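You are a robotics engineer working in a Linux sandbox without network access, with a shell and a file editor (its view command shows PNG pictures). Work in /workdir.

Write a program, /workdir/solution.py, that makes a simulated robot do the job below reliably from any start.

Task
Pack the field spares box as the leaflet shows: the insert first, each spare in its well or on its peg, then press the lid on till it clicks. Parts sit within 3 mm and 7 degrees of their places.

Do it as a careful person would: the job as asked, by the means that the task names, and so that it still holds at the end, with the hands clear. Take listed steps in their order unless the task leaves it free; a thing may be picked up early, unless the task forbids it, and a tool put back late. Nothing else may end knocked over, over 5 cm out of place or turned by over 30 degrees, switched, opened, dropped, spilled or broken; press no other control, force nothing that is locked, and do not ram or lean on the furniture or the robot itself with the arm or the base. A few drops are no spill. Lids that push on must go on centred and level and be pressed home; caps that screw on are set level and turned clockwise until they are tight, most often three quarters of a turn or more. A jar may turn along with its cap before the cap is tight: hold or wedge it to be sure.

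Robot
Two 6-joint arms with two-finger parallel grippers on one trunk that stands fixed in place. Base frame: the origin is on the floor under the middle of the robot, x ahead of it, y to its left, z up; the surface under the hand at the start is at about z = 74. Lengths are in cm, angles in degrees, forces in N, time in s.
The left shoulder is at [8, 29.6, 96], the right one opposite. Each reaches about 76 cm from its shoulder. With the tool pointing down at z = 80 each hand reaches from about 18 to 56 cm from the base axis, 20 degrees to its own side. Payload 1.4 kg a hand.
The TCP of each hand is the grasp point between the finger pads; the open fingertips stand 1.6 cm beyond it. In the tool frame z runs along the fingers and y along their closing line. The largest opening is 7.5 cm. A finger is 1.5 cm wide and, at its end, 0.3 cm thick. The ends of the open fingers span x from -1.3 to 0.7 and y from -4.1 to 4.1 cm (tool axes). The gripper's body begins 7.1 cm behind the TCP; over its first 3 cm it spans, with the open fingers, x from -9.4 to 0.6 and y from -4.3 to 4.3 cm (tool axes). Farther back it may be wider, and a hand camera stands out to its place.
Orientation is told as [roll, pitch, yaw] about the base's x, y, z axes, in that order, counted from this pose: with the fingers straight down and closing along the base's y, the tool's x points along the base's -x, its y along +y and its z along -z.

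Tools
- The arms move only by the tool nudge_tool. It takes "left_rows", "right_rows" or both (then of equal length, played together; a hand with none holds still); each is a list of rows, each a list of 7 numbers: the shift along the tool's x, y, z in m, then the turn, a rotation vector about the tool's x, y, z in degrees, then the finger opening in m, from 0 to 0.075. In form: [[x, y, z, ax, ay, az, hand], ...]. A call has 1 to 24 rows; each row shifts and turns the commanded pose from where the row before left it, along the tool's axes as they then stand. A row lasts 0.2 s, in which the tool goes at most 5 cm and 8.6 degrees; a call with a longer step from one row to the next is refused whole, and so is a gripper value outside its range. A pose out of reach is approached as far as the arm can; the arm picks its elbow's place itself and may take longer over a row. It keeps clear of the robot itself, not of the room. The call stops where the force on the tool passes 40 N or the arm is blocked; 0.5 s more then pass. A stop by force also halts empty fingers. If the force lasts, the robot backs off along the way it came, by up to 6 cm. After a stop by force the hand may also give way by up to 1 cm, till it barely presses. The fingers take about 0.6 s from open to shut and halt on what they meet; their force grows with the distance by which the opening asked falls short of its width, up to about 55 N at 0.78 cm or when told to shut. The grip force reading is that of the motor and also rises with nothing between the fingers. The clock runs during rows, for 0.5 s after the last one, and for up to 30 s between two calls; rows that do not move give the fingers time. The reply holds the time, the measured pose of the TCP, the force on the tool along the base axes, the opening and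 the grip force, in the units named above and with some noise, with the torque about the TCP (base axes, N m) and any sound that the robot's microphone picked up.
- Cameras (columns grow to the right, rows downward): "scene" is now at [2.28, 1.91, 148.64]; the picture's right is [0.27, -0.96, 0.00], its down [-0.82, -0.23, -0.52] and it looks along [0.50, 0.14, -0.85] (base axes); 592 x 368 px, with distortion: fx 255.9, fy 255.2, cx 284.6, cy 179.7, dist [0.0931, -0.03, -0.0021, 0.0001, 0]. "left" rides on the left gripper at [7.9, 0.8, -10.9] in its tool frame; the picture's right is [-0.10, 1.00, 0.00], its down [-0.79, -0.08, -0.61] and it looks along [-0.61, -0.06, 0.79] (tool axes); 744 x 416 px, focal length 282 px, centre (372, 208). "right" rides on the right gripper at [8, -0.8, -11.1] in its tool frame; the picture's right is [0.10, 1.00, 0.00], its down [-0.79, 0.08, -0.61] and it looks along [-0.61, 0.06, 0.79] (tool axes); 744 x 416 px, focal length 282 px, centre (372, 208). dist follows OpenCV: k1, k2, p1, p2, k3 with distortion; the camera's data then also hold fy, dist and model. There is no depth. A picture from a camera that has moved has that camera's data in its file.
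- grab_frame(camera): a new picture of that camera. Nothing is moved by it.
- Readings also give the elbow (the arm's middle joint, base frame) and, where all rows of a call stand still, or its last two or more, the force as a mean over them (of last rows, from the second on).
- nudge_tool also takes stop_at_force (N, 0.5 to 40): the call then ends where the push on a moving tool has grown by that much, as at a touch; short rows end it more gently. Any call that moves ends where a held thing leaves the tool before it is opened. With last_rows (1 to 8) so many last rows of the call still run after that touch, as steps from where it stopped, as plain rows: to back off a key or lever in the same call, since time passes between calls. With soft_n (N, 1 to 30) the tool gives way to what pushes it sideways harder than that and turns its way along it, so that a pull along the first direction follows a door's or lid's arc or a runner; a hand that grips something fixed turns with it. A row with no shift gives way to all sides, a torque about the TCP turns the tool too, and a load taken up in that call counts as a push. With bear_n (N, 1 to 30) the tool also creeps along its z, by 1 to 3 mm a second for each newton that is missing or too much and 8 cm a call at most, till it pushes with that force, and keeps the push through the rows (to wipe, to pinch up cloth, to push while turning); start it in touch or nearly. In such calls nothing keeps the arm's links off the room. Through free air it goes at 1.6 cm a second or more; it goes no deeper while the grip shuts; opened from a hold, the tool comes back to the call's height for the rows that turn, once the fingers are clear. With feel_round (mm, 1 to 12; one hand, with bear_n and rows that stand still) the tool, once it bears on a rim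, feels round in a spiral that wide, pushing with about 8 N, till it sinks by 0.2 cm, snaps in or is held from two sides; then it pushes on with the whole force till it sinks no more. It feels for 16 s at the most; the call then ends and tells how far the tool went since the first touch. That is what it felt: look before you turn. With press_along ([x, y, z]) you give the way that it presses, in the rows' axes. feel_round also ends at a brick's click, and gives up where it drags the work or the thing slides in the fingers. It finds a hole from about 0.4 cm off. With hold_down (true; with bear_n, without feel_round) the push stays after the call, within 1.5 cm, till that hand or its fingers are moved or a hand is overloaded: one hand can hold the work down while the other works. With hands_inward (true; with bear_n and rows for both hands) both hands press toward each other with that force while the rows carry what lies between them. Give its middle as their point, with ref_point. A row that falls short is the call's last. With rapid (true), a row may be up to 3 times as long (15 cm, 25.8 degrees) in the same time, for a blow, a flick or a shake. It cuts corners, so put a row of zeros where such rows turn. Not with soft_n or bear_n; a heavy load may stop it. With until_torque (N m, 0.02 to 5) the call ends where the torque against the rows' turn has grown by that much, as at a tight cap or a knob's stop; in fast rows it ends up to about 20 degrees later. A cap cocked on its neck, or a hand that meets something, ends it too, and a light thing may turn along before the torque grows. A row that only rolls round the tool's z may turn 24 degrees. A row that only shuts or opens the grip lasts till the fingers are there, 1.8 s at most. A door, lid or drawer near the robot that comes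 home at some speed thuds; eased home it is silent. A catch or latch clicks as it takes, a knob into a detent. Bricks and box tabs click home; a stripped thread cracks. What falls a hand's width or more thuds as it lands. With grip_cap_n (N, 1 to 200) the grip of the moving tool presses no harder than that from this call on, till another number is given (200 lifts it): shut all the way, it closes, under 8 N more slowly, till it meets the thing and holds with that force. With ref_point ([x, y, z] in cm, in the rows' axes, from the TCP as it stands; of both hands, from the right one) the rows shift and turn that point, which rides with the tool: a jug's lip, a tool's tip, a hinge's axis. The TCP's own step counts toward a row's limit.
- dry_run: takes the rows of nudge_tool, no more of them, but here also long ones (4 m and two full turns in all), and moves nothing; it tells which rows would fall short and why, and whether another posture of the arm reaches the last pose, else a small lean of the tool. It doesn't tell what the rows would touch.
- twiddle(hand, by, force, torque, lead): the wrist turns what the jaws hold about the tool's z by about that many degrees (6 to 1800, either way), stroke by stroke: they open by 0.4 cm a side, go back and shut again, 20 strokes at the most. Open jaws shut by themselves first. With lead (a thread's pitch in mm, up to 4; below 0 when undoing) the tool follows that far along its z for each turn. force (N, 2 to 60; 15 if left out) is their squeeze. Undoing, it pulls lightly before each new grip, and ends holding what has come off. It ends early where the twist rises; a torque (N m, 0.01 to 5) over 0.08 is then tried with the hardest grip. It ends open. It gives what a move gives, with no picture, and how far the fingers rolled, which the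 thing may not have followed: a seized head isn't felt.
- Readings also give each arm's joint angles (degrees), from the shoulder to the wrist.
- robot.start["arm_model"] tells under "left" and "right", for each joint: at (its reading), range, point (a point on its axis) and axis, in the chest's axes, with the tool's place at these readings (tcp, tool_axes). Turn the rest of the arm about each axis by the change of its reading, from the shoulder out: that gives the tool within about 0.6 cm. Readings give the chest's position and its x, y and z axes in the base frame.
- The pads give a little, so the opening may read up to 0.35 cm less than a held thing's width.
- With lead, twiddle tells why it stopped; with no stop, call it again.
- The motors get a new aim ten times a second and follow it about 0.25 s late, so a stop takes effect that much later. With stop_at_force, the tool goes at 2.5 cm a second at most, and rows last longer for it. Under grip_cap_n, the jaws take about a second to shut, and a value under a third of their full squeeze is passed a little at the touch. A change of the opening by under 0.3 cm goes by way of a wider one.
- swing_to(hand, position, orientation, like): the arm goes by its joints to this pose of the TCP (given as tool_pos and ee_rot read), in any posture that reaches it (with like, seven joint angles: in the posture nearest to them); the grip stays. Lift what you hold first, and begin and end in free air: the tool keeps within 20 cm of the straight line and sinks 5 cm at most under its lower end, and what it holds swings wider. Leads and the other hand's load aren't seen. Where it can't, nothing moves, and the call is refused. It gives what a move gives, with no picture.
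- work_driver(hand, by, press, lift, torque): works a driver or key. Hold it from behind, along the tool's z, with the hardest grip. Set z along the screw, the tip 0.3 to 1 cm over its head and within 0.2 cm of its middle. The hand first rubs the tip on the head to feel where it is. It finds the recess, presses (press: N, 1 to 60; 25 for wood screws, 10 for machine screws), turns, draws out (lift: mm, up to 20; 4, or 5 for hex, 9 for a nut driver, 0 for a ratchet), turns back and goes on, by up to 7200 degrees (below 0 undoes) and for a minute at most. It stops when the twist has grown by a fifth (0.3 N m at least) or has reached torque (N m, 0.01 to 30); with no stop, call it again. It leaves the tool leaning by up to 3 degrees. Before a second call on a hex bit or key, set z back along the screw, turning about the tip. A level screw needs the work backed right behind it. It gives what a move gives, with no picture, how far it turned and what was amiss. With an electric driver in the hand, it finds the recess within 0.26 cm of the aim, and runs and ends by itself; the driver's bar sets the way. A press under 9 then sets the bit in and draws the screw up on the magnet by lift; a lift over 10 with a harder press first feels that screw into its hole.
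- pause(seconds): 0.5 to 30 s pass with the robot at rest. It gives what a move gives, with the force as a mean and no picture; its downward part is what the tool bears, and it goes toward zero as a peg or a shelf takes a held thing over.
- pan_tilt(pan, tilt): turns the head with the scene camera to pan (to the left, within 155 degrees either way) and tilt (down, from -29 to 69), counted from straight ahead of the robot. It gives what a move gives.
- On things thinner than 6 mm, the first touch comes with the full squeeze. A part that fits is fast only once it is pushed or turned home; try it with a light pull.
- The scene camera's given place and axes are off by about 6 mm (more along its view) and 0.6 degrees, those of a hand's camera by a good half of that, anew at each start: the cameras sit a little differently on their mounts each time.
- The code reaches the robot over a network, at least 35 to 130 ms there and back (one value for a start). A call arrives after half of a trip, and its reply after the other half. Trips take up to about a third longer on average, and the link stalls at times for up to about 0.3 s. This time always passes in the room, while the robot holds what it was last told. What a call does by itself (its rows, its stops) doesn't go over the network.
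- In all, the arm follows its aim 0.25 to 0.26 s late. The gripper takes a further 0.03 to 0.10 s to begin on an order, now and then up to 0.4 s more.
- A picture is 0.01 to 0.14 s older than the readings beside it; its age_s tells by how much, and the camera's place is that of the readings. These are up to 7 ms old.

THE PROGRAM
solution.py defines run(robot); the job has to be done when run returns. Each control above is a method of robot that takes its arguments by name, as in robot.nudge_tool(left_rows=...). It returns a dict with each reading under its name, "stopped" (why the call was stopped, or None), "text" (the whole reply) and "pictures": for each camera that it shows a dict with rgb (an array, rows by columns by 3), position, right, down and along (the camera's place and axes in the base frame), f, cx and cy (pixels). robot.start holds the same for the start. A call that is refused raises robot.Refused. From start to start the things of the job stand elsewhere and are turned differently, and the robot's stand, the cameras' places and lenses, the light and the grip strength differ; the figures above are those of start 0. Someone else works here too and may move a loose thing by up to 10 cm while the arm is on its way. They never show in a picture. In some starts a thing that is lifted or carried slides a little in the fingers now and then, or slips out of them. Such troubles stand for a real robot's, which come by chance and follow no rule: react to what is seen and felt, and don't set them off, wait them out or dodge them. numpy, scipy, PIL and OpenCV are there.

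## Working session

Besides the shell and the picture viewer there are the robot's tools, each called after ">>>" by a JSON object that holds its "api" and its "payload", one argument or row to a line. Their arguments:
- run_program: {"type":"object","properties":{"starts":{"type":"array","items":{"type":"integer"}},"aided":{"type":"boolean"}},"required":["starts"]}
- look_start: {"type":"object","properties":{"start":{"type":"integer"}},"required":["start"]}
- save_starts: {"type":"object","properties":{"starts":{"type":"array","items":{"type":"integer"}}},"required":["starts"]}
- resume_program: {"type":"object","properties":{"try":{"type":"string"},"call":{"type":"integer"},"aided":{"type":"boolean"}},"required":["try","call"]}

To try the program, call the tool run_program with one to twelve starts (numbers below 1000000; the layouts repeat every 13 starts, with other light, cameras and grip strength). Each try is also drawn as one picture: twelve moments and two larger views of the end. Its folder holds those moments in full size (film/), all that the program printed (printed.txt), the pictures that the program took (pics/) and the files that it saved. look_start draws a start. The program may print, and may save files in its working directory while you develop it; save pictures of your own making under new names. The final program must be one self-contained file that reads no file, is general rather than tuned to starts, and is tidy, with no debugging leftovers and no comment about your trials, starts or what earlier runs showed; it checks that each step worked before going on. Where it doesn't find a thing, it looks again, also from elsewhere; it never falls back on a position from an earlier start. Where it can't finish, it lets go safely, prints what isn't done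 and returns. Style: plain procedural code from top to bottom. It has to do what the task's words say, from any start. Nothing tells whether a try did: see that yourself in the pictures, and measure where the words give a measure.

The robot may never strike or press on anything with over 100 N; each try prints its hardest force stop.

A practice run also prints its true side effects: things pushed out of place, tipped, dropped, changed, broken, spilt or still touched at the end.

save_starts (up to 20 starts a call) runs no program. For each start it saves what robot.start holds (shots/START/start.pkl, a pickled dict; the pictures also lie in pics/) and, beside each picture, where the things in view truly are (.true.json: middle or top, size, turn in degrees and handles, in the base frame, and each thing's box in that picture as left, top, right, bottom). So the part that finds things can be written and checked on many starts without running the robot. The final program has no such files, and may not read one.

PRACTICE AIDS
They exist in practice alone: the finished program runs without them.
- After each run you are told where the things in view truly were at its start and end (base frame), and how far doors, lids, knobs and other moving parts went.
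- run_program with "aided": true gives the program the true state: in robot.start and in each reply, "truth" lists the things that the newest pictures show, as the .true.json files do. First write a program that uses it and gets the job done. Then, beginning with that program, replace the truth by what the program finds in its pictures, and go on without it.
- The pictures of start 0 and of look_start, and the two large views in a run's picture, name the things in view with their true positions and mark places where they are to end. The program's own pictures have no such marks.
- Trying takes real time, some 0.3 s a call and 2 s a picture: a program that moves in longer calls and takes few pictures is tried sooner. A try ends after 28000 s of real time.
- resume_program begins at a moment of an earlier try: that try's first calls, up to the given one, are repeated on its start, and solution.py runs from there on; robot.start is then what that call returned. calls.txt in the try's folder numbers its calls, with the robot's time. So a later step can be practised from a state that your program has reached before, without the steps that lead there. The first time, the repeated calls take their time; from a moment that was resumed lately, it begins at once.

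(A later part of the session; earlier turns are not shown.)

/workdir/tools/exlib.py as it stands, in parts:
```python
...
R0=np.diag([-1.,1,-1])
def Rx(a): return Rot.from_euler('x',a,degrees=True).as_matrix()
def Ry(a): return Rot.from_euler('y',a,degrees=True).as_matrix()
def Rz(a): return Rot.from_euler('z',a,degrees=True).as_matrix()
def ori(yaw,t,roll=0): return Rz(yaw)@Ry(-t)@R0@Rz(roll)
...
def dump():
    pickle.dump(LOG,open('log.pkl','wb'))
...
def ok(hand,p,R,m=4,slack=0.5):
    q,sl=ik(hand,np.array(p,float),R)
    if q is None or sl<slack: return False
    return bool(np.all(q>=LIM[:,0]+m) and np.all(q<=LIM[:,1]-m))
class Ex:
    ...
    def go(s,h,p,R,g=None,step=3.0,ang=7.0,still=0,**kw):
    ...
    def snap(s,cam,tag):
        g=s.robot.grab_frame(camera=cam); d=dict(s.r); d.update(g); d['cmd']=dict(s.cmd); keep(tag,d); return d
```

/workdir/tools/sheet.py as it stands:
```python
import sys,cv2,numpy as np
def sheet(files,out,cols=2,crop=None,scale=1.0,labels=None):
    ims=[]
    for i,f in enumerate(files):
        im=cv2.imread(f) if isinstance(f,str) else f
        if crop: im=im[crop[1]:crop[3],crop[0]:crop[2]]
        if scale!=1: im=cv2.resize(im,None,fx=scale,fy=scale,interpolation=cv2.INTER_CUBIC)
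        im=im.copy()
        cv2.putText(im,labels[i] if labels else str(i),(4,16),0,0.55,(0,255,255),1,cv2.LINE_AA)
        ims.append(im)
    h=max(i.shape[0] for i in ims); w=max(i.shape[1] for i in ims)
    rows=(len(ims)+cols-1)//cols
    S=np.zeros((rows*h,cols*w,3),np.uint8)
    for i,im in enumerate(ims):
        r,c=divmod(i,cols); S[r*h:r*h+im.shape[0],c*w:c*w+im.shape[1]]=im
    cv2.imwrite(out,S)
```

```bash
cd /workdir; cat > ex3.py <<'E'
def run(robot):
    e=Ex(robot); h='left'
    T={}
    for t in robot.start['truth']: T.setdefault(t['name'],[]).append(t)
    rng=np.random.default_rng(1)
    c=np.array(T['moulded insert'][0]['centre'])
    e.go('left',[40,c[1],95],ori(0,15))
    e.go('right',[30,-40,97],ori(0,5))
    e.snap('scene','scene')
    n=0
    views=[]
    while len(views)<30:
        yaw=rng.uniform(-100,100); t=rng.uniform(-15,35); roll=rng.uniform(-12,12)
        R=Rz(yaw)@Ry(-t)@Rx(roll)@R0
        look=R@np.array([-0.35,0,0.93])
        d=rng.uniform(17,27)
        cam=c+[*rng.uniform(-2,2,2),0]-look*d
        p=cam-R@np.array([7.9,0.8,-10.9])
        if p[2]<83 or cam[2]<87 or not ok(h,p,R,5,1.5): continue
        views.append((yaw,p,R))
    for yaw,p,R in sorted(views,key=lambda v:v[0]):
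        e.go(h,p,R,still=1); e.snap(h,'ins')
    e.go(h,[45,35,92],ori(0,15))
    c=np.array(T['field spares box'][0]['centre'])
    for h in ('left','right'):
        views=[]
        while len(views)<12:
            yaw=rng.uniform(-90,90)+(-20 if h=='left' else 40); t=rng.uniform(-15,40); roll=rng.uniform(-12,12)
            R=Rz(yaw)@Ry(-t)@Rx(roll)@R0
            look=R@np.array([-0.35,0,0.93])
            d=rng.uniform(22,36)
            cam=c+[*rng.uniform(-2,2,2),0]-look*d
            p=cam-R@np.array([7.9,0.8,-10.9])
            if p[2]<86 or cam[2]<88 or not ok(h,p,R,5,1.5): continue
            views.append((yaw,p,R))
        for yaw,p,R in sorted(views,key=lambda v:v[0]):
            e.go(h,p,R,still=1); e.snap(h,'box')
        s=1 if h=='left' else -1
        e.go(h,[32,45*s,97],ori(0,5))
    dump()
E
cat tools/exlib.py ex3.py > solution.py
```

```text
(no output)
```

>>> {"api": "run_program", "payload": {
  "starts": [1,5],
  "aided": true
}}

```text
start 1: the program ran to its end; ended at 106 s after 114 calls; force stops 0; side effects: none; picture: runs/005_start1/film.png
truly, at the start (base frame, cm): field spares box middle [54.1, 15.2, 76.9], turned 177.0 degrees; moulded insert middle [51.0, 44.5, 76.4], turned -90.0 degrees; starter cord reel middle [45.6, 26.3, 75.5], turned 80.0 degrees; fuel filter middle [38.9, 26.3, 75.8], turned 1.0 degrees; fuel filter middle [41.9, -15.3, 75.8], turned -98.0 degrees; mixing oil shot middle [53.3, -23.3, 76.0], turned -173.0 degrees; gear grease pot middle [62.9, -10.3, 76.0], turned 8.0 degrees; fuel primer middle [54.1, -9.2, 75.9], turned -64.0 degrees; rim sprocket middle [40.6, 1.8, 74.6], turned 12.0 degrees; long cover nut middle [33.6, -5.4, 74.8], turned 55.0 degrees; long cover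 nut middle [70.6, 2.7, 74.8], turned -105.0 degrees; spares box lid middle [64.9, 44.5, 75.7], turned -90.0 degrees; orange t-shirt middle [53.1, 67.4, 77.6], its own corners (two of the hem, then the upper outer ends) [[45.3, 72.0, 74.6], [62.2, 72.7, 74.7], [58.3, 68.7, 74.6], [50.5, 66.8, 74.5]], the middle of its top edge [62.0, 63.9, 75.7], 18% lying open; lid tray middle [58.0, 44.5, 74.6], turned -90.0 degrees
truly, at the end (base frame, cm): field spares box middle [54.1, 15.2, 76.9], turned 177.0 degrees; moulded insert middle [51.0, 44.5, 76.4], turned -90.0 degrees; starter cord reel middle [45.6, 26.3, 75.5], turned 80.0 degrees; fuel filter middle [38.9, 26.3, 75.8], turned 1.0 degrees; fuel filter middle [41.9, -15.3, 75.8], turned -98.0 degrees; mixing oil shot middle [53.3, -23.3, 76.0], turned -173.0 degrees; gear grease pot middle [62.9, -10.3, 76.0], turned 8.0 degrees; fuel primer middle [54.1, -9.2, 75.9], turned -64.0 degrees; rim sprocket middle [40.6, 1.8, 74.6], turned 12.0 degrees; long cover nut middle [33.6, -5.4, 74.8], turned 55.0 degrees; long cover nut middle [70.6, 2.7, 74.8], turned -105.0 degrees; spares box lid middle [64.9, 44.5, 75.7], turned -90.0 degrees; lid tray middle [58.0, 44.5, 74.6], turned -90.0 degrees; orange t-shirt middle [53.1, 67.4, 77.6], its own corners (two of the hem, then the upper outer ends) [[45.3, 72.0, 74.6], [62.2, 72.7, 74.7], [58.3, 68.7, 74.6], [50.5, 66.8, 74.5]], the middle of its top edge [62.0, 63.9, 75.7], 18% lying open; t-shirt basket middle [53.0, 76.2, 77.0], turned 180.0 degrees

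start 5: the program ran to its end; ended at 108 s after 114 calls; force stops 0; side effects: none; picture: runs/005_start5/film.png
truly, at the start (base frame, cm): field spares box middle [38.7, 17.2, 76.9], turned 32.0 degrees; moulded insert middle [50.0, 43.3, 76.4], turned -94.0 degrees; starter cord reel middle [49.8, -22.6, 75.5], turned 124.0 degrees; fuel filter middle [54.2, 11.9, 75.8], turned -134.0 degrees; fuel filter middle [46.5, -10.9, 76.2], turned 21.0 degrees; mixing oil shot middle [58.7, 5.0, 76.0], turned 38.0 degrees; gear grease pot middle [33.0, 2.2, 75.6], turned 180.0 degrees; fuel primer middle [51.6, -8.2, 75.9], turned 22.0 degrees; rim sprocket middle [67.1, 8.6, 74.6], turned -28.0 degrees; long cover nut middle [68.8, -17.8, 74.8], turned -168.0 degrees; long cover nut middle [44.0, -21.5, 74.8], turned -8.0 degrees; spares box lid middle [63.9, 42.3, 75.7], turned -94.0 degrees; lid tray middle [57.0, 42.8, 74.6], turned -94.0 degrees; picking tray middle [54.5, -7.5, 74.6], turned -90.0 degrees
truly, at the end (base frame, cm): field spares box middle [38.7, 17.2, 76.9], turned 32.0 degrees; moulded insert middle [50.0, 43.3, 76.4], turned -94.0 degrees; starter cord reel middle [49.8, -22.6, 75.5], turned 124.0 degrees; fuel filter middle [54.2, 11.9, 75.8], turned -134.0 degrees; fuel filter middle [46.5, -10.9, 76.2], turned 21.0 degrees; mixing oil shot middle [58.7, 5.0, 76.0], turned 38.0 degrees; gear grease pot middle [33.0, 2.2, 75.6], turned 180.0 degrees; fuel primer middle [51.6, -8.2, 75.9], turned 22.0 degrees; rim sprocket middle [67.1, 8.6, 74.6], turned -28.0 degrees; long cover nut middle [68.8, -17.8, 74.8], turned -168.0 degrees; long cover nut middle [44.0, -21.5, 74.8], turned -8.0 degrees; spares box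 lid middle [63.9, 42.3, 75.7], turned -94.0 degrees; lid tray middle [57.0, 42.8, 74.6], turned -94.0 degrees; orange t-shirt middle [53.1, 67.4, 77.6], its own corners (two of the hem, then the upper outer ends) [[45.3, 72.0, 74.6], [62.2, 72.7, 74.7], [58.3, 68.7, 74.6], [50.5, 66.8, 74.5]], the middle of its top edge [62.0, 63.9, 75.7], 18% lying open; t-shirt basket middle [53.0, 76.2, 77.0], turned 180.0 degrees
```

```bash
cd /workdir; python3 - <<'E'
import pickle,sys
sys.path.insert(0,'tools')
from sheet import *
L=pickle.load(open('runs/005_start1/log.pkl','rb'))
ims=[(i,list(r['pictures'].values())[0]['rgb'][::-1,::-1,::-1]) for i,(t,r) in enumerate(L) if t=='ins']
sel=ims[::2][:15]
sheet([x for _,x in sel],'view/a.png',3,scale=0.8,labels=[str(i) for i,_ in sel])
print(L[5][1]['truth'][:2])
E
```

```text
[{'name': 'field spares box', 'centre': [54.1, 15.2, 76.9], 'size': [21.0, 12.6, 5.8], 'yaw': 177.0, 'tilt': 0, 'foot_top_z': [74.0, 79.8]}, {'name': 'moulded insert', 'centre': [51.0, 44.5, 76.4], 'size': [20.1, 11.7, 4.0], 'yaw': -90.0, 'tilt': 0, 'foot_top_z': [74.4, 78.4]}]
```

View /workdir/view/a.png

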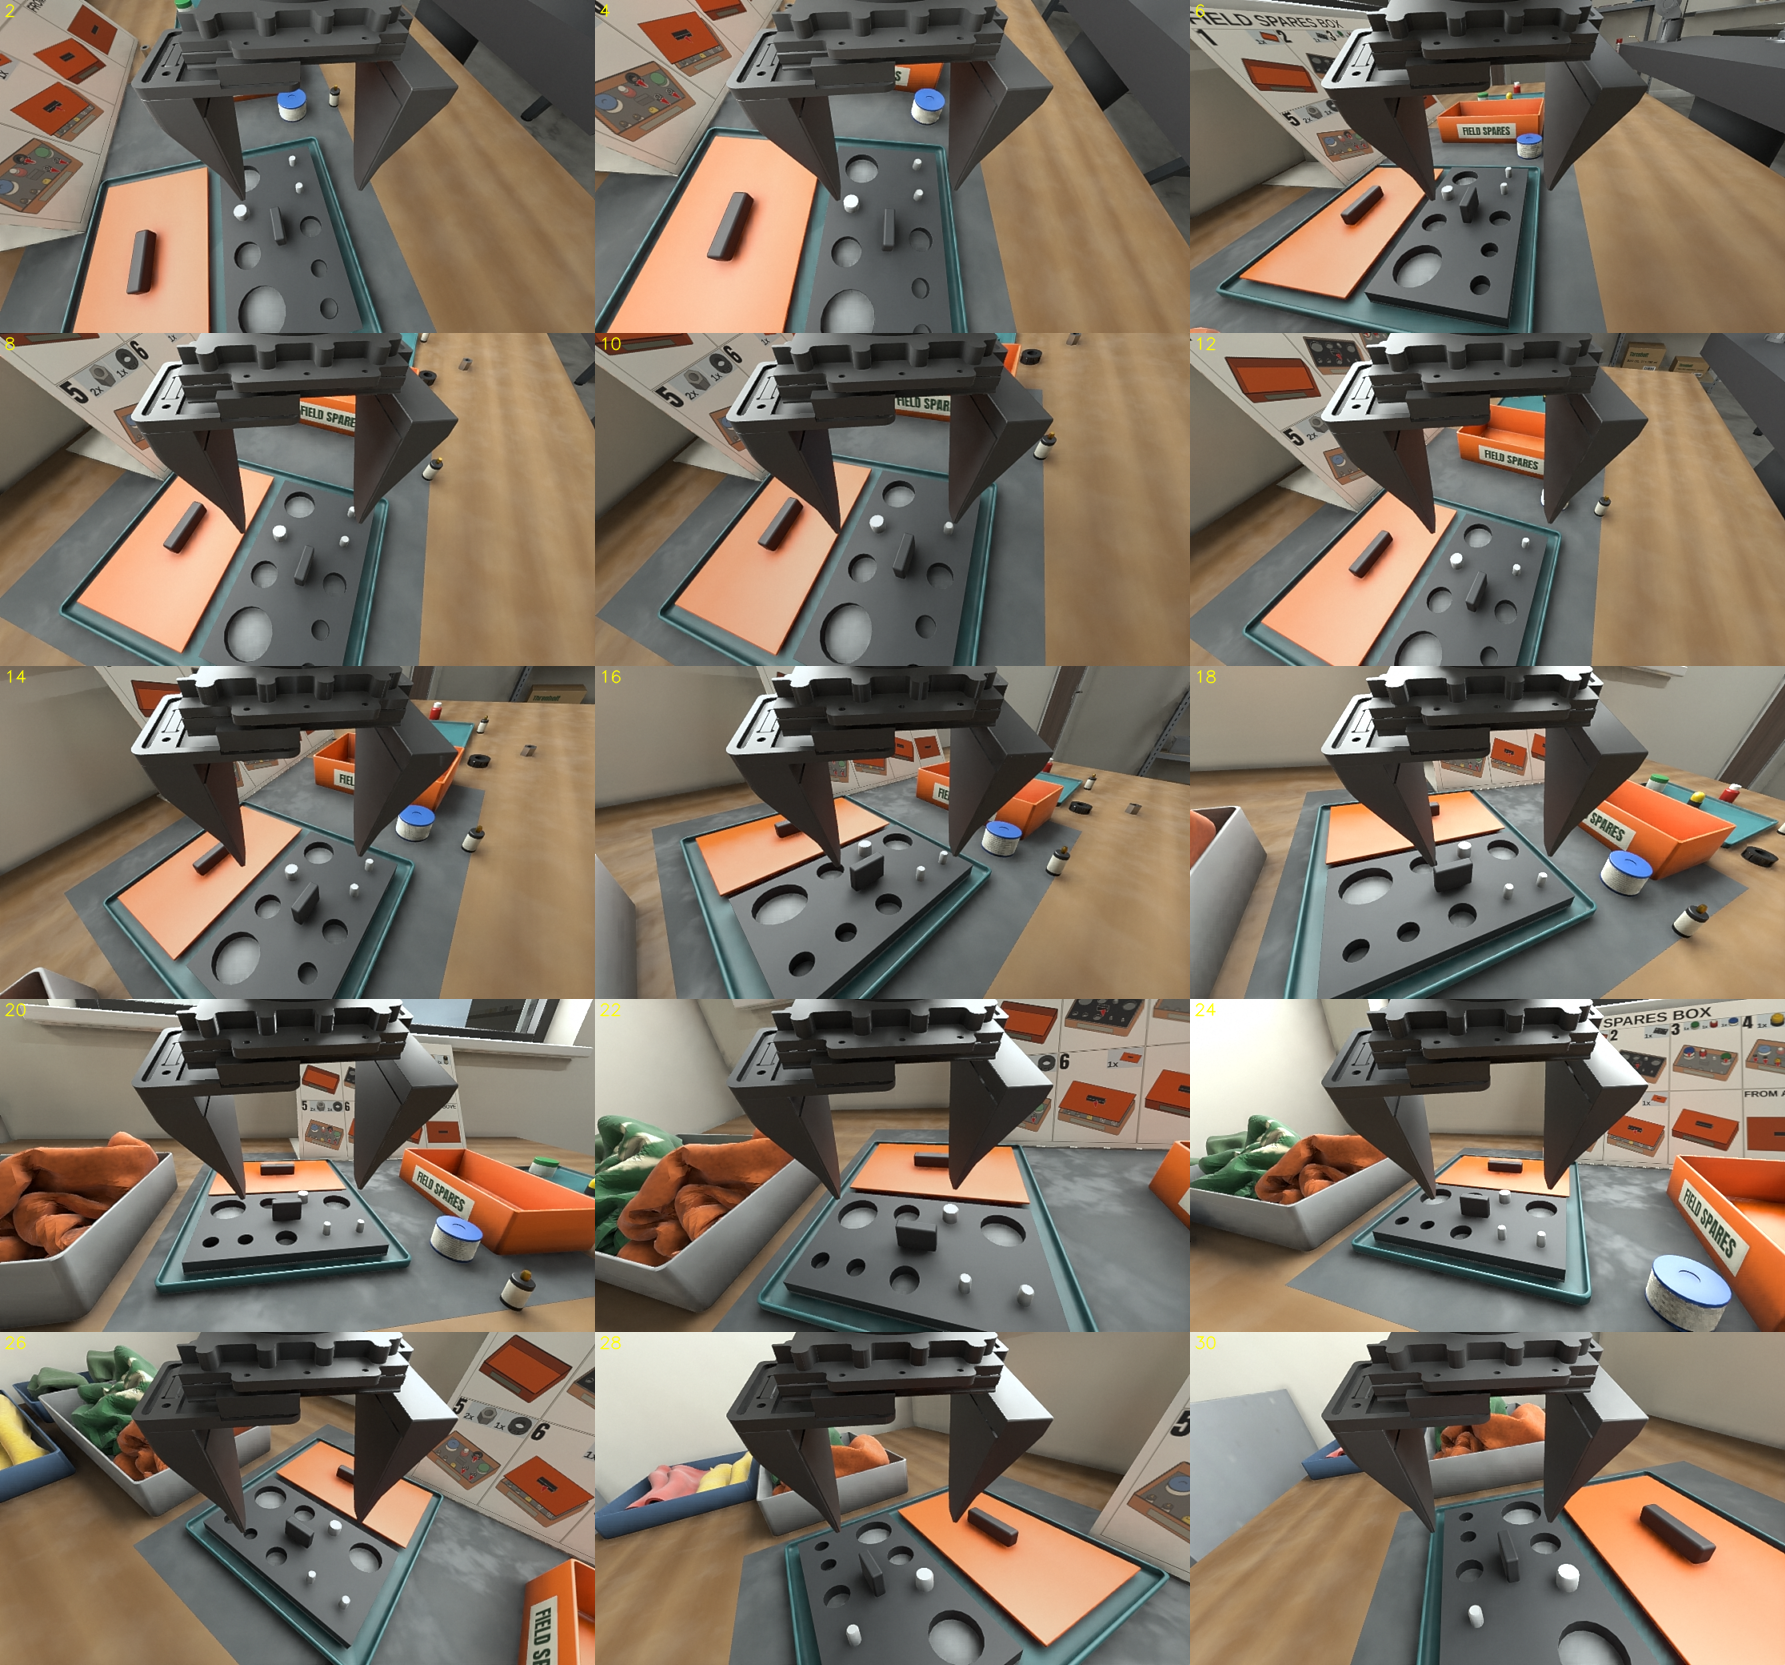

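```bash
cd /workdir; cat > tools/rect.py <<'E'
import numpy as np,cv2
def campose(p): return np.array(p['position'],float),np.array([p['right'],p['down'],p['along']],float).T
def proj(p,X,cp=None):
    c,R=cp if cp is not None else campose(p)
    Y=(X-c)@R
    x,y=Y[...,0]/Y[...,2],Y[...,1]/Y[...,2]
    if 'dist' in p:
        k1,k2,p1,p2,k3=p['dist']; r2=x*x+y*y; k=1+k1*r2+k2*r2*r2+k3*r2**3
        x,y=x*k+2*p1*x*y+p2*(r2+2*x*x),y*k+p1*(r2+2*y*y)+2*p2*x*y
    return np.stack([p['f']*x+p['cx'],p.get('fy',p['f'])*y+p['cy']],-1)
def rectify(p,c,ex,ey,w,h,s=30,cp=None,grid=True):
    u,v=np.meshgrid(np.arange(-w/2,w/2,1/s),np.arange(h/2,-h/2,-1/s))
    X=np.array(c)+u[...,None]*np.array(ex)+v[...,None]*np.array(ey)
    uv=proj(p,X,cp).astype(np.float32)
    im=cv2.remap(p['rgb'],uv[...,0],uv[...,1],cv2.INTER_CUBIC)[:,:,::-1].copy()
    if grid:
        for a in range(-int(w/2),int(w/2)+1):
            for b in range(-int(h/2),int(h/2)+1):
                cv2.circle(im,(int(round((a+w/2)*s)),int(round((h/2-b)*s))),2 if (a%5==0 and b%5==0) else 0,(0,255,255),-1)
    return im
E
python3 - <<'E'
import pickle,sys
sys.path.insert(0,'tools')
from sheet import *; from rect import *
L=pickle.load(open('runs/005_start1/log.pkl','rb'))
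ims=[rectify(L[i][1]['pictures']['left'],[51,44.5,75.8],[0,-1,0],[1,0,0],26,18,30) for i in (4,12,22,26)]
sheet(ims,'view/a.png',2)
E
```

```text
(no output)
```

View /workdir/view/a.png

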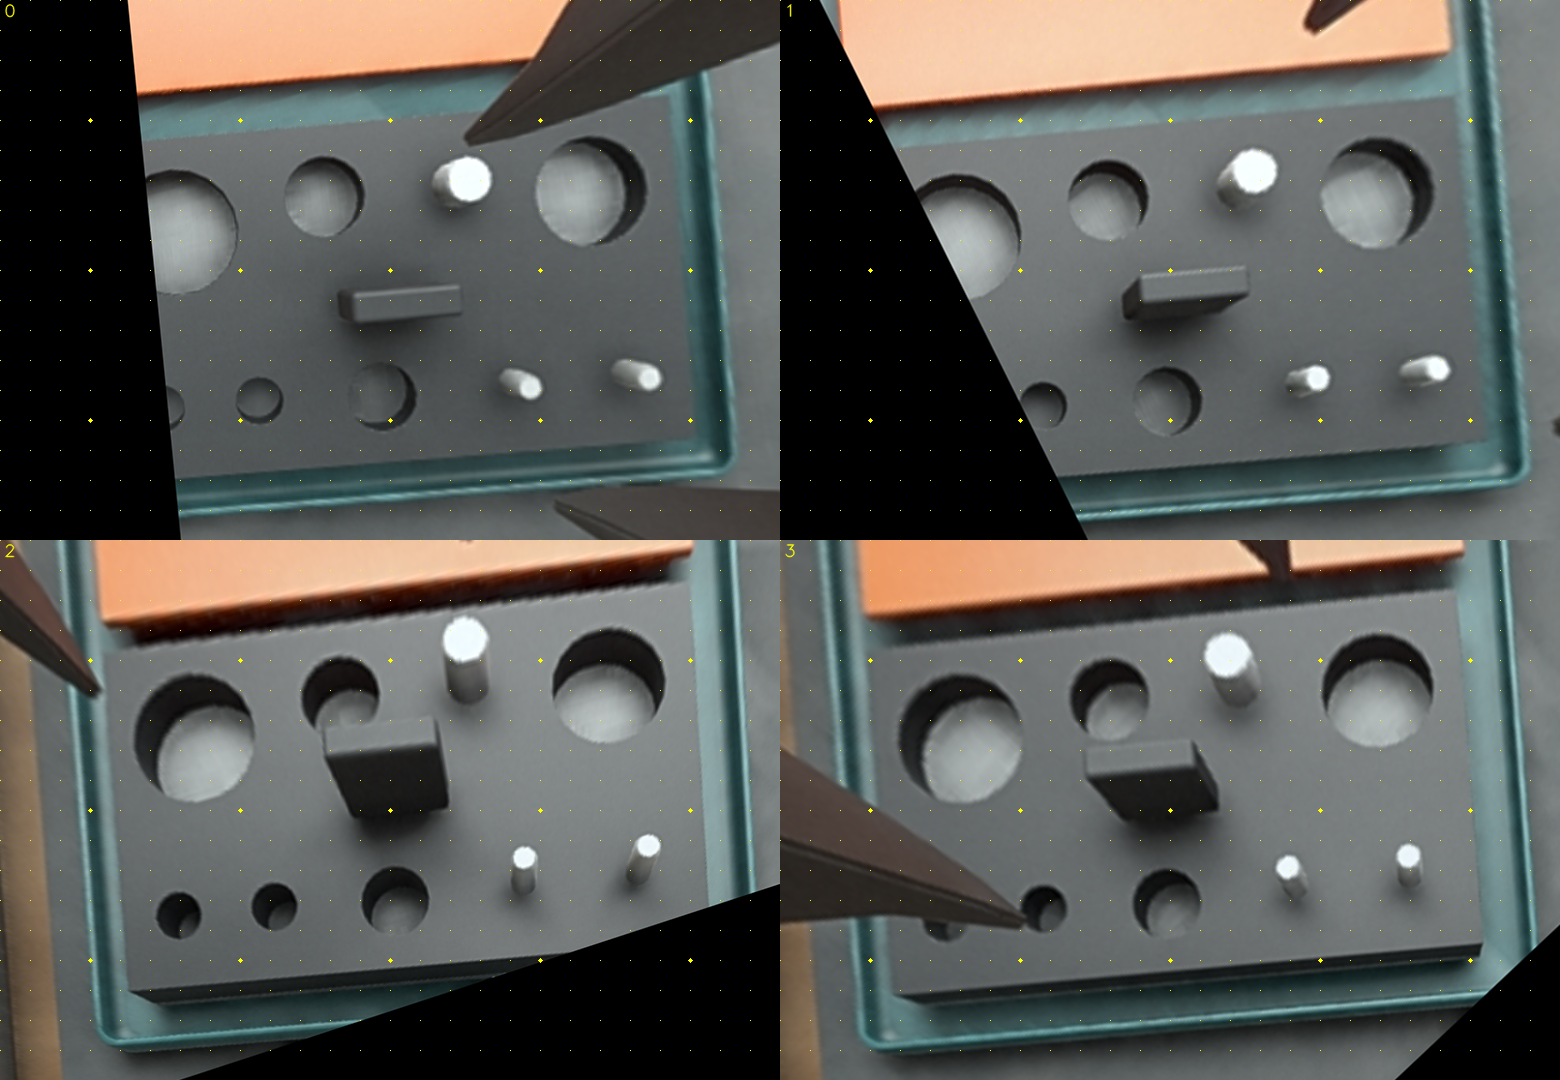

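```bash
cd /workdir; cat > tools/edge.py <<'E'
import numpy as np,cv2,pickle
from scipy.spatial.transform import Rotation as Rot
from scipy.optimize import least_squares
from rect import campose,proj
np.set_printoptions(precision=3,suppress=True,linewidth=170)
def prep(p,s=0.6):
    im=np.sqrt(p['rgb'].astype(np.float32)+8)
    return cv2.GaussianBlur(im,(0,0),s)
def search(im,uv,n,L,step=0.5):
    """edge strength along normals"""
    s=np.arange(-L-1,L+1.01,step); t=np.stack([-n[:,1],n[:,0]],1)
    acc=0
    for k in (-1,0,1):
        X=(uv[:,None]+s[None,:,None]*n[:,None]+k*t[:,None]).astype(np.float32)
        acc=acc+cv2.remap(im,X[...,0],X[...,1],cv2.INTER_CUBIC,borderMode=cv2.BORDER_REPLICATE)
    g=np.linalg.norm(acc[:,2:]-acc[:,:-2],axis=2)/3/(2*step)
    return s[1:-1],g
def pick(s,g,sig,lo=0.12):
    pk=(g[:,1:-1]>=g[:,:-2])&(g[:,1:-1]>g[:,2:])
    sc=np.minimum(g[:,1:-1],0.8)*pk*np.exp(-0.5*(s[1:-1]/sig)**2)
    i=sc.argmax(1)+1; a=np.arange(len(g))
    l,c,r=g[a,i-1],g[a,i],g[a,i+1]
    d=s[i]+(s[1]-s[0])*0.5*(l-r)/np.minimum(l-2*c+r,-1e-6)
    return d,(c>lo)&(sc.max(1)>0)
def circle(x,y,z,r,n=40):
    a=np.arange(n)*2*np.pi/n
    return np.c_[x+r*np.cos(a),y+r*np.sin(a),np.full(n,z)],np.c_[-np.sin(a),np.cos(a),np.zeros(n)]
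def line(a,b,n=20):
    a,b=np.array(a,float),np.array(b,float); t=(np.arange(n)+.5)/n
    return a+t[:,None]*(b-a),np.tile((b-a)/np.linalg.norm(b-a),(n,1))
def rect(x,y,z,w,h,n=20,m=None):
    c=[(x-w/2,y-h/2,z),(x+w/2,y-h/2,z),(x+w/2,y+h/2,z),(x-w/2,y+h/2,z)]
    L=[line(c[i],c[(i+1)%4],n if i%2==0 else (m or n)) for i in range(4)]
    return np.vstack([l[0] for l in L]),np.vstack([l[1] for l in L])
def hit_box(c,P,lo,hi,eps=0.03):
    d=P-c; lo=np.array(lo)+eps; hi=np.array(hi)-eps
    with np.errstate(divide='ignore',invalid='ignore'):
        a=(lo-c)/d; b=(hi-c)/d
    t0=np.minimum(a,b).max(1); t1=np.maximum(a,b).min(1)
    return (t0<t1)&(t0<1)&(t1>0)
def hit_cyl(c,P,x,y,r,z0,z1,eps=0.02):
    r-=eps; z0+=eps; z1-=eps
    d=P-c; o=c[:2]-[x,y]
    A=(d[:,:2]**2).sum(1); B=d[:,:2]@o; C=o@o-r*r
    D=B*B-A*C; s=np.sqrt(np.maximum(D,0))
    a,b=(z0-c[2])/d[:,2],(z1-c[2])/d[:,2]
    t0=np.maximum((-B-s)/A,np.minimum(a,b)); t1=np.minimum((-B+s)/A,np.maximum(a,b))
    return (D>0)&(t0<t1)&(t0<1)&(t1>0)
def fmask(pics):
    """static gripper mask from a stack of pictures"""
    G=np.array([cv2.cvtColor(p['rgb'],cv2.COLOR_RGB2GRAY) for p in pics]).astype(np.float32)
    return G
def T(R,p):
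    M=np.eye(4); M[:3,:3]=R; M[:3,3]=p; return M
def Rz(a): return Rot.from_euler('z',a,degrees=True).as_matrix()
def pert(cp,x,about):
    c,R=cp; D=Rot.from_rotvec(np.radians(x[3:6])).as_matrix()
    return about+D@(c-about)+x[:3],D@R
E
python3 - <<'E'
import pickle,sys
sys.path.insert(0,'tools')
from sheet import *; from edge import *
out=[]
for run,h in (('005_start1','left'),('005_start5','left'),('005_start1','right'),('005_start5','right')):
    L=pickle.load(open(f'runs/{run}/log.pkl','rb'))
    P=[r['pictures'][h] for t,r in L[1:] if h in r['pictures']]
    out.append(np.median([p['rgb'] for p in P],0).astype(np.uint8)[:,:,::-1])
sheet(out,'view/a.png',2)
E
```

```text
(no output)
```

View /workdir/view/a.png

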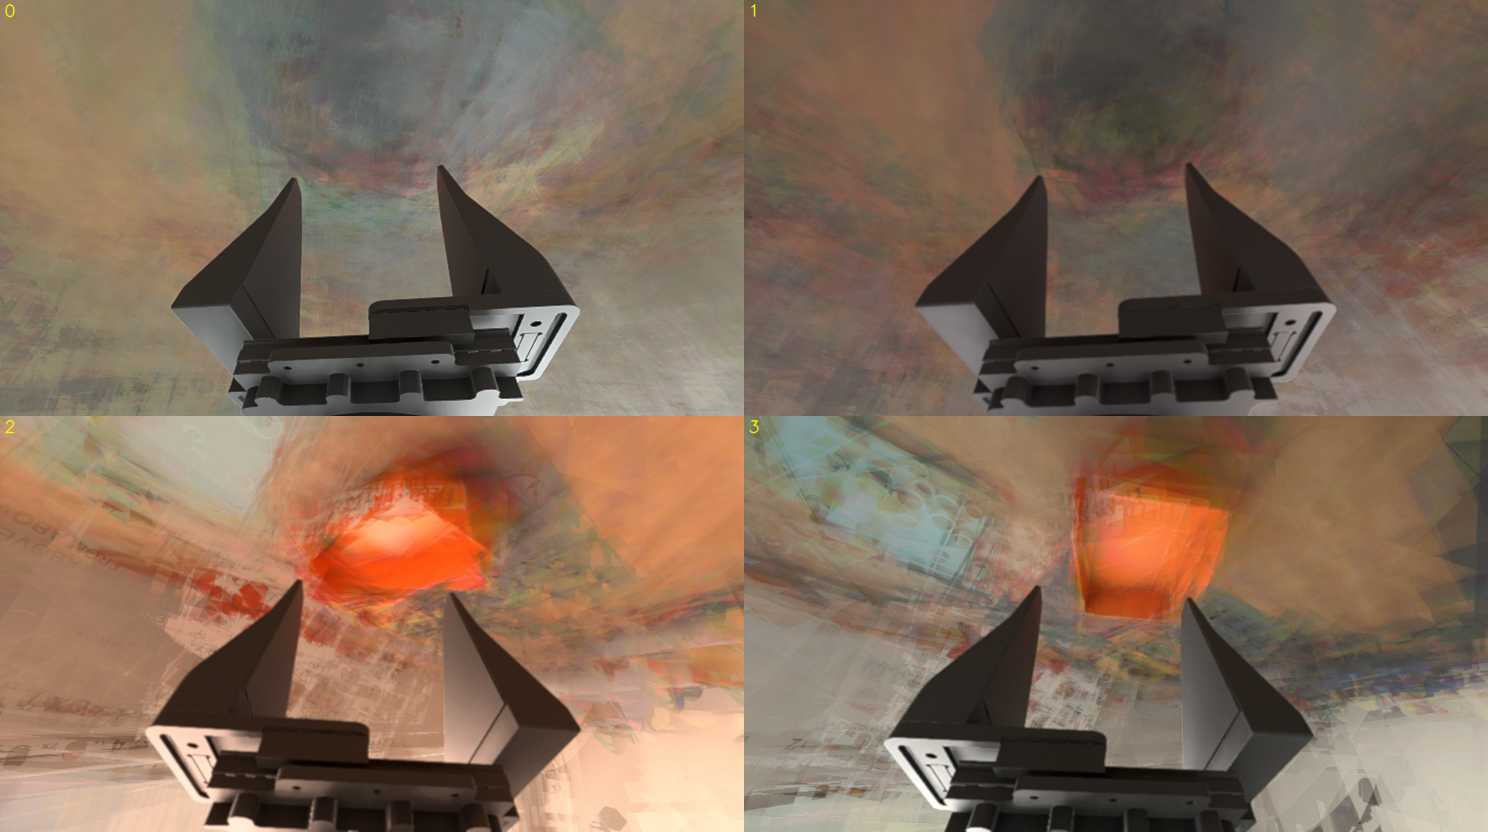

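```bash
cd /workdir; cat > tools/ba_ins.py <<'E'
import sys; sys.path.insert(0,'tools')
from edge import *; from sheet import sheet
from scipy.sparse import lil_matrix
GM={'left':[(292,170),(306,180),(306,333),(364,331),(364,298),(448,292),(432,160),(446,160),(470,198),(538,248),(584,304),(530,416),(222,416),(222,370),(165,306)],
    'right':[(300,158),(308,170),(292,300),(374,302),(376,338),(438,340),(440,180),(454,172),(588,312),(525,375),(525,416),(200,416),(140,312),(200,245),(275,192)]}
def gmask(h):
    m=np.zeros((416,744),np.uint8); cv2.fillPoly(m,[np.array(GM[h])],1); m=cv2.dilate(m,np.ones((9,9),np.uint8))
    m[:4]=m[-4:]=1; m[:,:4]=m[:,-4:]=1
    return m
G=dict(W=20.1,H=11.7,top=1.4,
 w0x=-7.1,w0y=2.6,w0r=2.15,w1x=-2.0,w1y=3.4,w1r=1.35,w2x=7.2,w2y=2.9,w2r=1.9,w3x=-8.3,w3y=-3.4,w3r=.8,w4x=-5,w4y=-3.5,w4r=.8,w5x=-.9,w5y=-3.7,w5r=1.15,floor=0.1,
 p0x=2.35,p0y=3.4,p0r=.75,p0h=2.8,p1x=3.55,p1y=-3.5,p1r=.4,p1h=2.9,p2x=7.6,p2y=-3.6,p2r=.4,p2h=2.9,
 rx=-0.3,ry=-0.3,rw=3.4,rh=.9,rt=4.0,
 lx=0,ly=13.9,lW=21,lH=12.6,ltop=1.1,hx=0,hy=0,hw=5.0,hh=1.3,ht=2.7,f=281.9,cx=372,cy=208,k1=0)
def model(g,c):
    E=[]
    E.append(rect(0,0,g['top'],g['W'],g['H'],30,20))
    b=rect(0,0,0,g['W'],g['H'],20,12); E.append(b)
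    for i in range(6): E.append(circle(g[f'w{i}x'],g[f'w{i}y'],g['top'],g[f'w{i}r'],30))
    for i in range(3): E.append(circle(g[f'w{i}x'],g[f'w{i}y'],g['floor'],g[f'w{i}r'],30))
    for i in range(3):
        x,y,r,h=[g[f'p{i}{k}'] for k in 'xyrh']
        E.append(circle(x,y,h,r,16))
        d=c[:2]-[x,y]; D=np.linalg.norm(d); a=np.arctan2(d[1],d[0]); b=np.arccos(min(1,r/D))
        for s in (1,-1):
            q=(x+r*np.cos(a+s*b),y+r*np.sin(a+s*b)); E.append(line((*q,g['top']+.2),(*q,h-.2),5))
    E.append(rect(g['rx'],g['ry'],g['rt'],g['rw'],g['rh'],8,3))
    for sx in (1,-1):
        for sy in (1,-1):
            q=(g['rx']+sx*g['rw']/2,g['ry']+sy*g['rh']/2); E.append(line((*q,g['top']+.2),(*q,g['rt']-.2),5))
    E.append(rect(g['lx'],g['ly'],g['ltop'],g['lW'],g['lH'],20,12))
    E.append(rect(g['lx']+g['hx'],g['ly']+g['hy'],g['ht'],g['hw'],g['hh'],8,3))
    E.append(rect(g['lx']+g['hx'],g['ly']+g['hy'],g['ltop'],g['hw'],g['hh'],8,3))
    return np.vstack([e[0] for e in E]),np.vstack([e[1] for e in E]),np.concatenate([[i]*len(e[0]) for i,e in enumerate(E)])
def visible(g,c,P,k):
    v=np.ones(len(P),bool)
    v&=~(hit_box(c,P,[-g['W']/2,-g['H']/2,0],[g['W']/2,g['H']/2,g['top']])&((k<8)|(k>10)))
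    for i in range(3):
        t=(g['top']-c[2])/(P[:,2]-c[2]); X=c+t[:,None]*(P-c)
        v&=~((k==8+i)&(np.hypot(X[:,0]-g[f'w{i}x'],X[:,1]-g[f'w{i}y'])>g[f'w{i}r']-.25))
        v&=~hit_cyl(c,P,g[f'p{i}x'],g[f'p{i}y'],g[f'p{i}r'],0,g[f'p{i}h'])
    v&=~hit_box(c,P,[g['rx']-g['rw']/2,g['ry']-g['rh']/2,0],[g['rx']+g['rw']/2,g['ry']+g['rh']/2,g['rt']])
    x,y=g['lx']+g['hx'],g['ly']+g['hy']
    v&=~hit_box(c,P,[x-g['hw']/2,y-g['hh']/2,0],[x+g['hw']/2,y+g['hh']/2,g['ht']])
    return v
def cam(g): return dict(f=g['f'],cx=g['cx'],cy=g['cy'],dist=[g['k1'],0,0,0,0])
def measure(V,g,L,sig):
    c=V['cp'][0]; P,Tn,k=model(g,c)
    uv=proj(cam(g),P,V['cp']); t=proj(cam(g),P+.01*Tn,V['cp'])-uv; t/=np.linalg.norm(t,axis=1)[:,None]; n=np.c_[-t[:,1],t[:,0]]
    v=visible(g,c,P,k)&(((P-c)@V['cp'][1])[:,2]>2)
    ij=np.clip(uv.round().astype(int),0,[743,415]); v&=V['mask'][ij[:,1],ij[:,0]]==0
    s,gr=search(V['im'],uv[v],n[v],L); d,okk=pick(s,gr,sig)
    idx=np.nonzero(v)[0][okk]
    V['m']=(idx,uv[idx]+d[okk,None]*n[idx],n[idx]); V['k']=k[idx]
def resid(V,g,cp):
    idx,q,n=V['m']; P=model(g,cp[0])[0][idx]
    return ((proj(cam(g),P,cp)-q)*n).sum(1)
def fitview(V,g,sched):
    for L,sig in sched:
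        measure(V,g,L,sig)
        P=model(g,V['cp'][0])[0][V['m'][0]]
        x=least_squares(lambda x:((proj(cam(g),P,pert(V['cp'],x,np.zeros(3)))-V['m'][1])*V['m'][2]).sum(1),np.zeros(6),loss='cauchy',f_scale=sig/3,max_nfev=15).x
        V['cp']=pert(V['cp'],x,np.zeros(3))
def coarse(V,g):
    im=cv2.GaussianBlur(V['im'],(0,0),1.2); gx=cv2.Sobel(im,cv2.CV_32F,1,0); gy=cv2.Sobel(im,cv2.CV_32F,0,1)
    m=np.minimum(np.sqrt((gx**2+gy**2).sum(2)),2.5)*(1-V['mask']); m=cv2.GaussianBlur(m,(0,0),1.5)
    P,_,k=model(g,V['cp'][0]); P=P[(k==0)|((k>1)&(k<8))|(k==k.max()-2)][::2]
    best=(-1,)
    dx,dy=np.meshgrid(np.arange(-2,2.1,.2),np.arange(-2,2.1,.2)); D=np.c_[dx.ravel(),dy.ravel(),0*dx.ravel()]
    for a in np.arange(-8,8.1,1):
      for z in (-1,-.5,0,.5,1):
        cp=pert(V['cp'],np.array([0,0,z,0,0,a]),np.zeros(3))
        uv=proj(cam(g),P[None]-D[:,None],cp).astype(np.float32)
        s=cv2.remap(m,uv[...,0],uv[...,1],cv2.INTER_LINEAR).sum(1)
        if s.max()>best[0]: best=(s.max(),(cp[0]+D[s.argmax()],cp[1]))
    V['cp']=best[1]
def ba(VS,g,free,L,sig):
    for V in VS: measure(V,g,L,sig)
    for it in range(3):
        nf=len(free); A=np.zeros((nf+6*len(VS),)*2); b=np.zeros(len(A)); rs=[]
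        for i,V in enumerate(VS):
            r=resid(V,g,V['cp']); w=1/(1+(r/(sig/3))**2); J=[]
            for k in free: g2=dict(g); g2[k]+=1e-4; J.append((resid(V,g2,V['cp'])-r)/1e-4)
            for j in range(6): J.append((resid(V,g,pert(V['cp'],np.eye(6)[j]*1e-4,np.zeros(3)))-r)/1e-4)
            J=np.array(J).T; ix=np.r_[np.arange(nf),nf+6*i+np.arange(6)]
            A[np.ix_(ix,ix)]+=J.T@(J*w[:,None]); b[ix]+=J.T@(w*r); rs.append(np.median(abs(r)))
        x=-np.linalg.solve(A+1e-3*np.eye(len(A)),b)
        for k,d in zip(free,x): g[k]+=d
        for i,V in enumerate(VS): V['cp']=pert(V['cp'],x[nf+6*i:nf+6*i+6],np.zeros(3))
    print('med res',np.array(rs).round(2))
def draw(V,g,s=2):
    im=cv2.resize(V['p']['rgb'][:,:,::-1],None,fx=s,fy=s,interpolation=cv2.INTER_CUBIC)
    P,_,k=model(g,V['cp'][0]); v=visible(g,V['cp'][0],P,k)
    for q in proj(cam(g),P[v],V['cp']): cv2.circle(im,tuple(np.round(((q+.5)*s-.5)*8).astype(int)),6,(0,255,0),-1,cv2.LINE_AA,3)
    return im
if __name__=='__main__':
    run=sys.argv[1]
    L=pickle.load(open(f'runs/{run}/log.pkl','rb')); VS=[]
    t=[t for t in L[0][1]['truth'] if t['name']=='moulded insert'][0]
    o=np.array([*t['centre'][:2],74.4]); Ro=Rz(t['yaw'])
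    g=dict(G)
    if len(sys.argv)>2: g=pickle.load(open(sys.argv[2],'rb'))[0]
    for tag,r in L:
        if tag!='ins': continue
        p=r['pictures']['left']; c,R=campose(p)
        V=dict(p=p,r=r,im=prep(p),mask=gmask('left'),cp=(Ro.T@(c-o),Ro.T@R)); V['cp0']=V['cp']
        coarse(V,g); fitview(V,g,[(8,6),(6,4),(4,3)]); VS.append(V)
    free=[k for k in g if k not in ('W','f','cx','cy','k1','rt')]
    free=[k for k in free if k!='top']
    for Lr,sig in ((6,4),(5,3),(4,2)): ba(VS,g,free,Lr,sig)
    for Lr,sig in ((3,1.5),(3,1.5),(2,1)): ba(VS,g,free+['top','f','cx','cy','k1'],Lr,sig)
    print({k:round(float(v),3) for k,v in g.items()})
    pickle.dump((g,o,Ro,[(V['cp0'],V['cp'],V['r']['left_joint angles'],V['r']['cmd']['left']) for V in VS]),open(f'view/ba_{run}.pkl','wb'))
    sheet([draw(VS[i],g)[:560,300:1250] for i in (2,16,20,26)],'view/a.png',2)
E
time python3 tools/ba_ins.py 005_start1
```

```text
med res [0.33 0.32 0.38 0.37 0.28 0.36 0.31 0.33 0.3  0.31 0.28 0.32 0.29 0.3  0.3  0.29 0.39 0.25 0.33 0.4  0.36 0.29 0.44 0.36 0.35 0.6  0.3  0.28 0.41 0.26]
med res [0.24 0.23 0.26 0.25 0.16 0.22 0.19 0.24 0.18 0.19 0.21 0.24 0.19 0.2  0.25 0.23 0.22 0.18 0.26 0.29 0.26 0.17 0.33 0.23 0.24 0.41 0.21 0.2  0.22 0.19]
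med res [0.2  0.21 0.24 0.24 0.14 0.2  0.18 0.24 0.17 0.17 0.19 0.2  0.17 0.17 0.23 0.22 0.2  0.16 0.26 0.23 0.19 0.15 0.29 0.18 0.17 0.3  0.19 0.17 0.19 0.16]
med res [0.21 0.2  0.22 0.21 0.15 0.18 0.17 0.23 0.17 0.16 0.16 0.18 0.16 0.17 0.18 0.19 0.17 0.16 0.26 0.19 0.12 0.12 0.28 0.14 0.16 0.22 0.18 0.17 0.18 0.14]
med res [0.2  0.19 0.23 0.22 0.14 0.18 0.16 0.21 0.16 0.15 0.16 0.17 0.15 0.17 0.17 0.18 0.17 0.16 0.26 0.2  0.12 0.11 0.28 0.14 0.15 0.21 0.18 0.18 0.18 0.14]
med res [0.19 0.18 0.22 0.22 0.14 0.17 0.16 0.21 0.15 0.15 0.16 0.16 0.14 0.16 0.17 0.18 0.17 0.16 0.25 0.2  0.12 0.11 0.27 0.14 0.14 0.19 0.17 0.17 0.18 0.14]
{'W': 20.1, 'H': 11.697, 'top': 1.485, 'w0x': -6.997, 'w0y': 2.576, 'w0r': 2.14, 'w1x': -1.8, 'w1y': 3.375, 'w1r': 1.342, 'w2x': 7.187, 'w2y': 2.779, 'w2r': 1.838, 'w3x': -7.998, 'w3y': -3.394, 'w3r': 0.791, 'w4x': -4.598, 'w4y': -3.398, 'w4r': 0.791, 'w5x': -0.401, 'w5y': -3.597, 'w5r': 1.145, 'floor': 0.38, 'p0x': 2.592, 'p0y': 3.434, 'p0r': 0.697, 'p0h': 2.771, 'p1x': 4.005, 'p1y': -3.347, 'p1r': 0.367, 'p1h': 2.778, 'p2x': 7.807, 'p2y': -3.348, 'p2r': 0.362, 'p2h': 2.773, 'rx': -0.001, 'ry': -0.294, 'rw': 3.305, 'rh': 0.843, 'rt': 4.0, 'lx': 0.01, 'ly': 13.912, 'lW': 20.922, 'lH': 12.586, 'ltop': 0.843, 'hx': -0.021, 'hy': 0.059, 'hw': 5.665, 'hh': 1.077, 'ht': 2.573, 'f': 281.865, 'cx': 371.498, 'cy': 206.409, 'k1': -0.0}
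real	1m13.775s
user	1m54.624s
sys	0m7.294s
```

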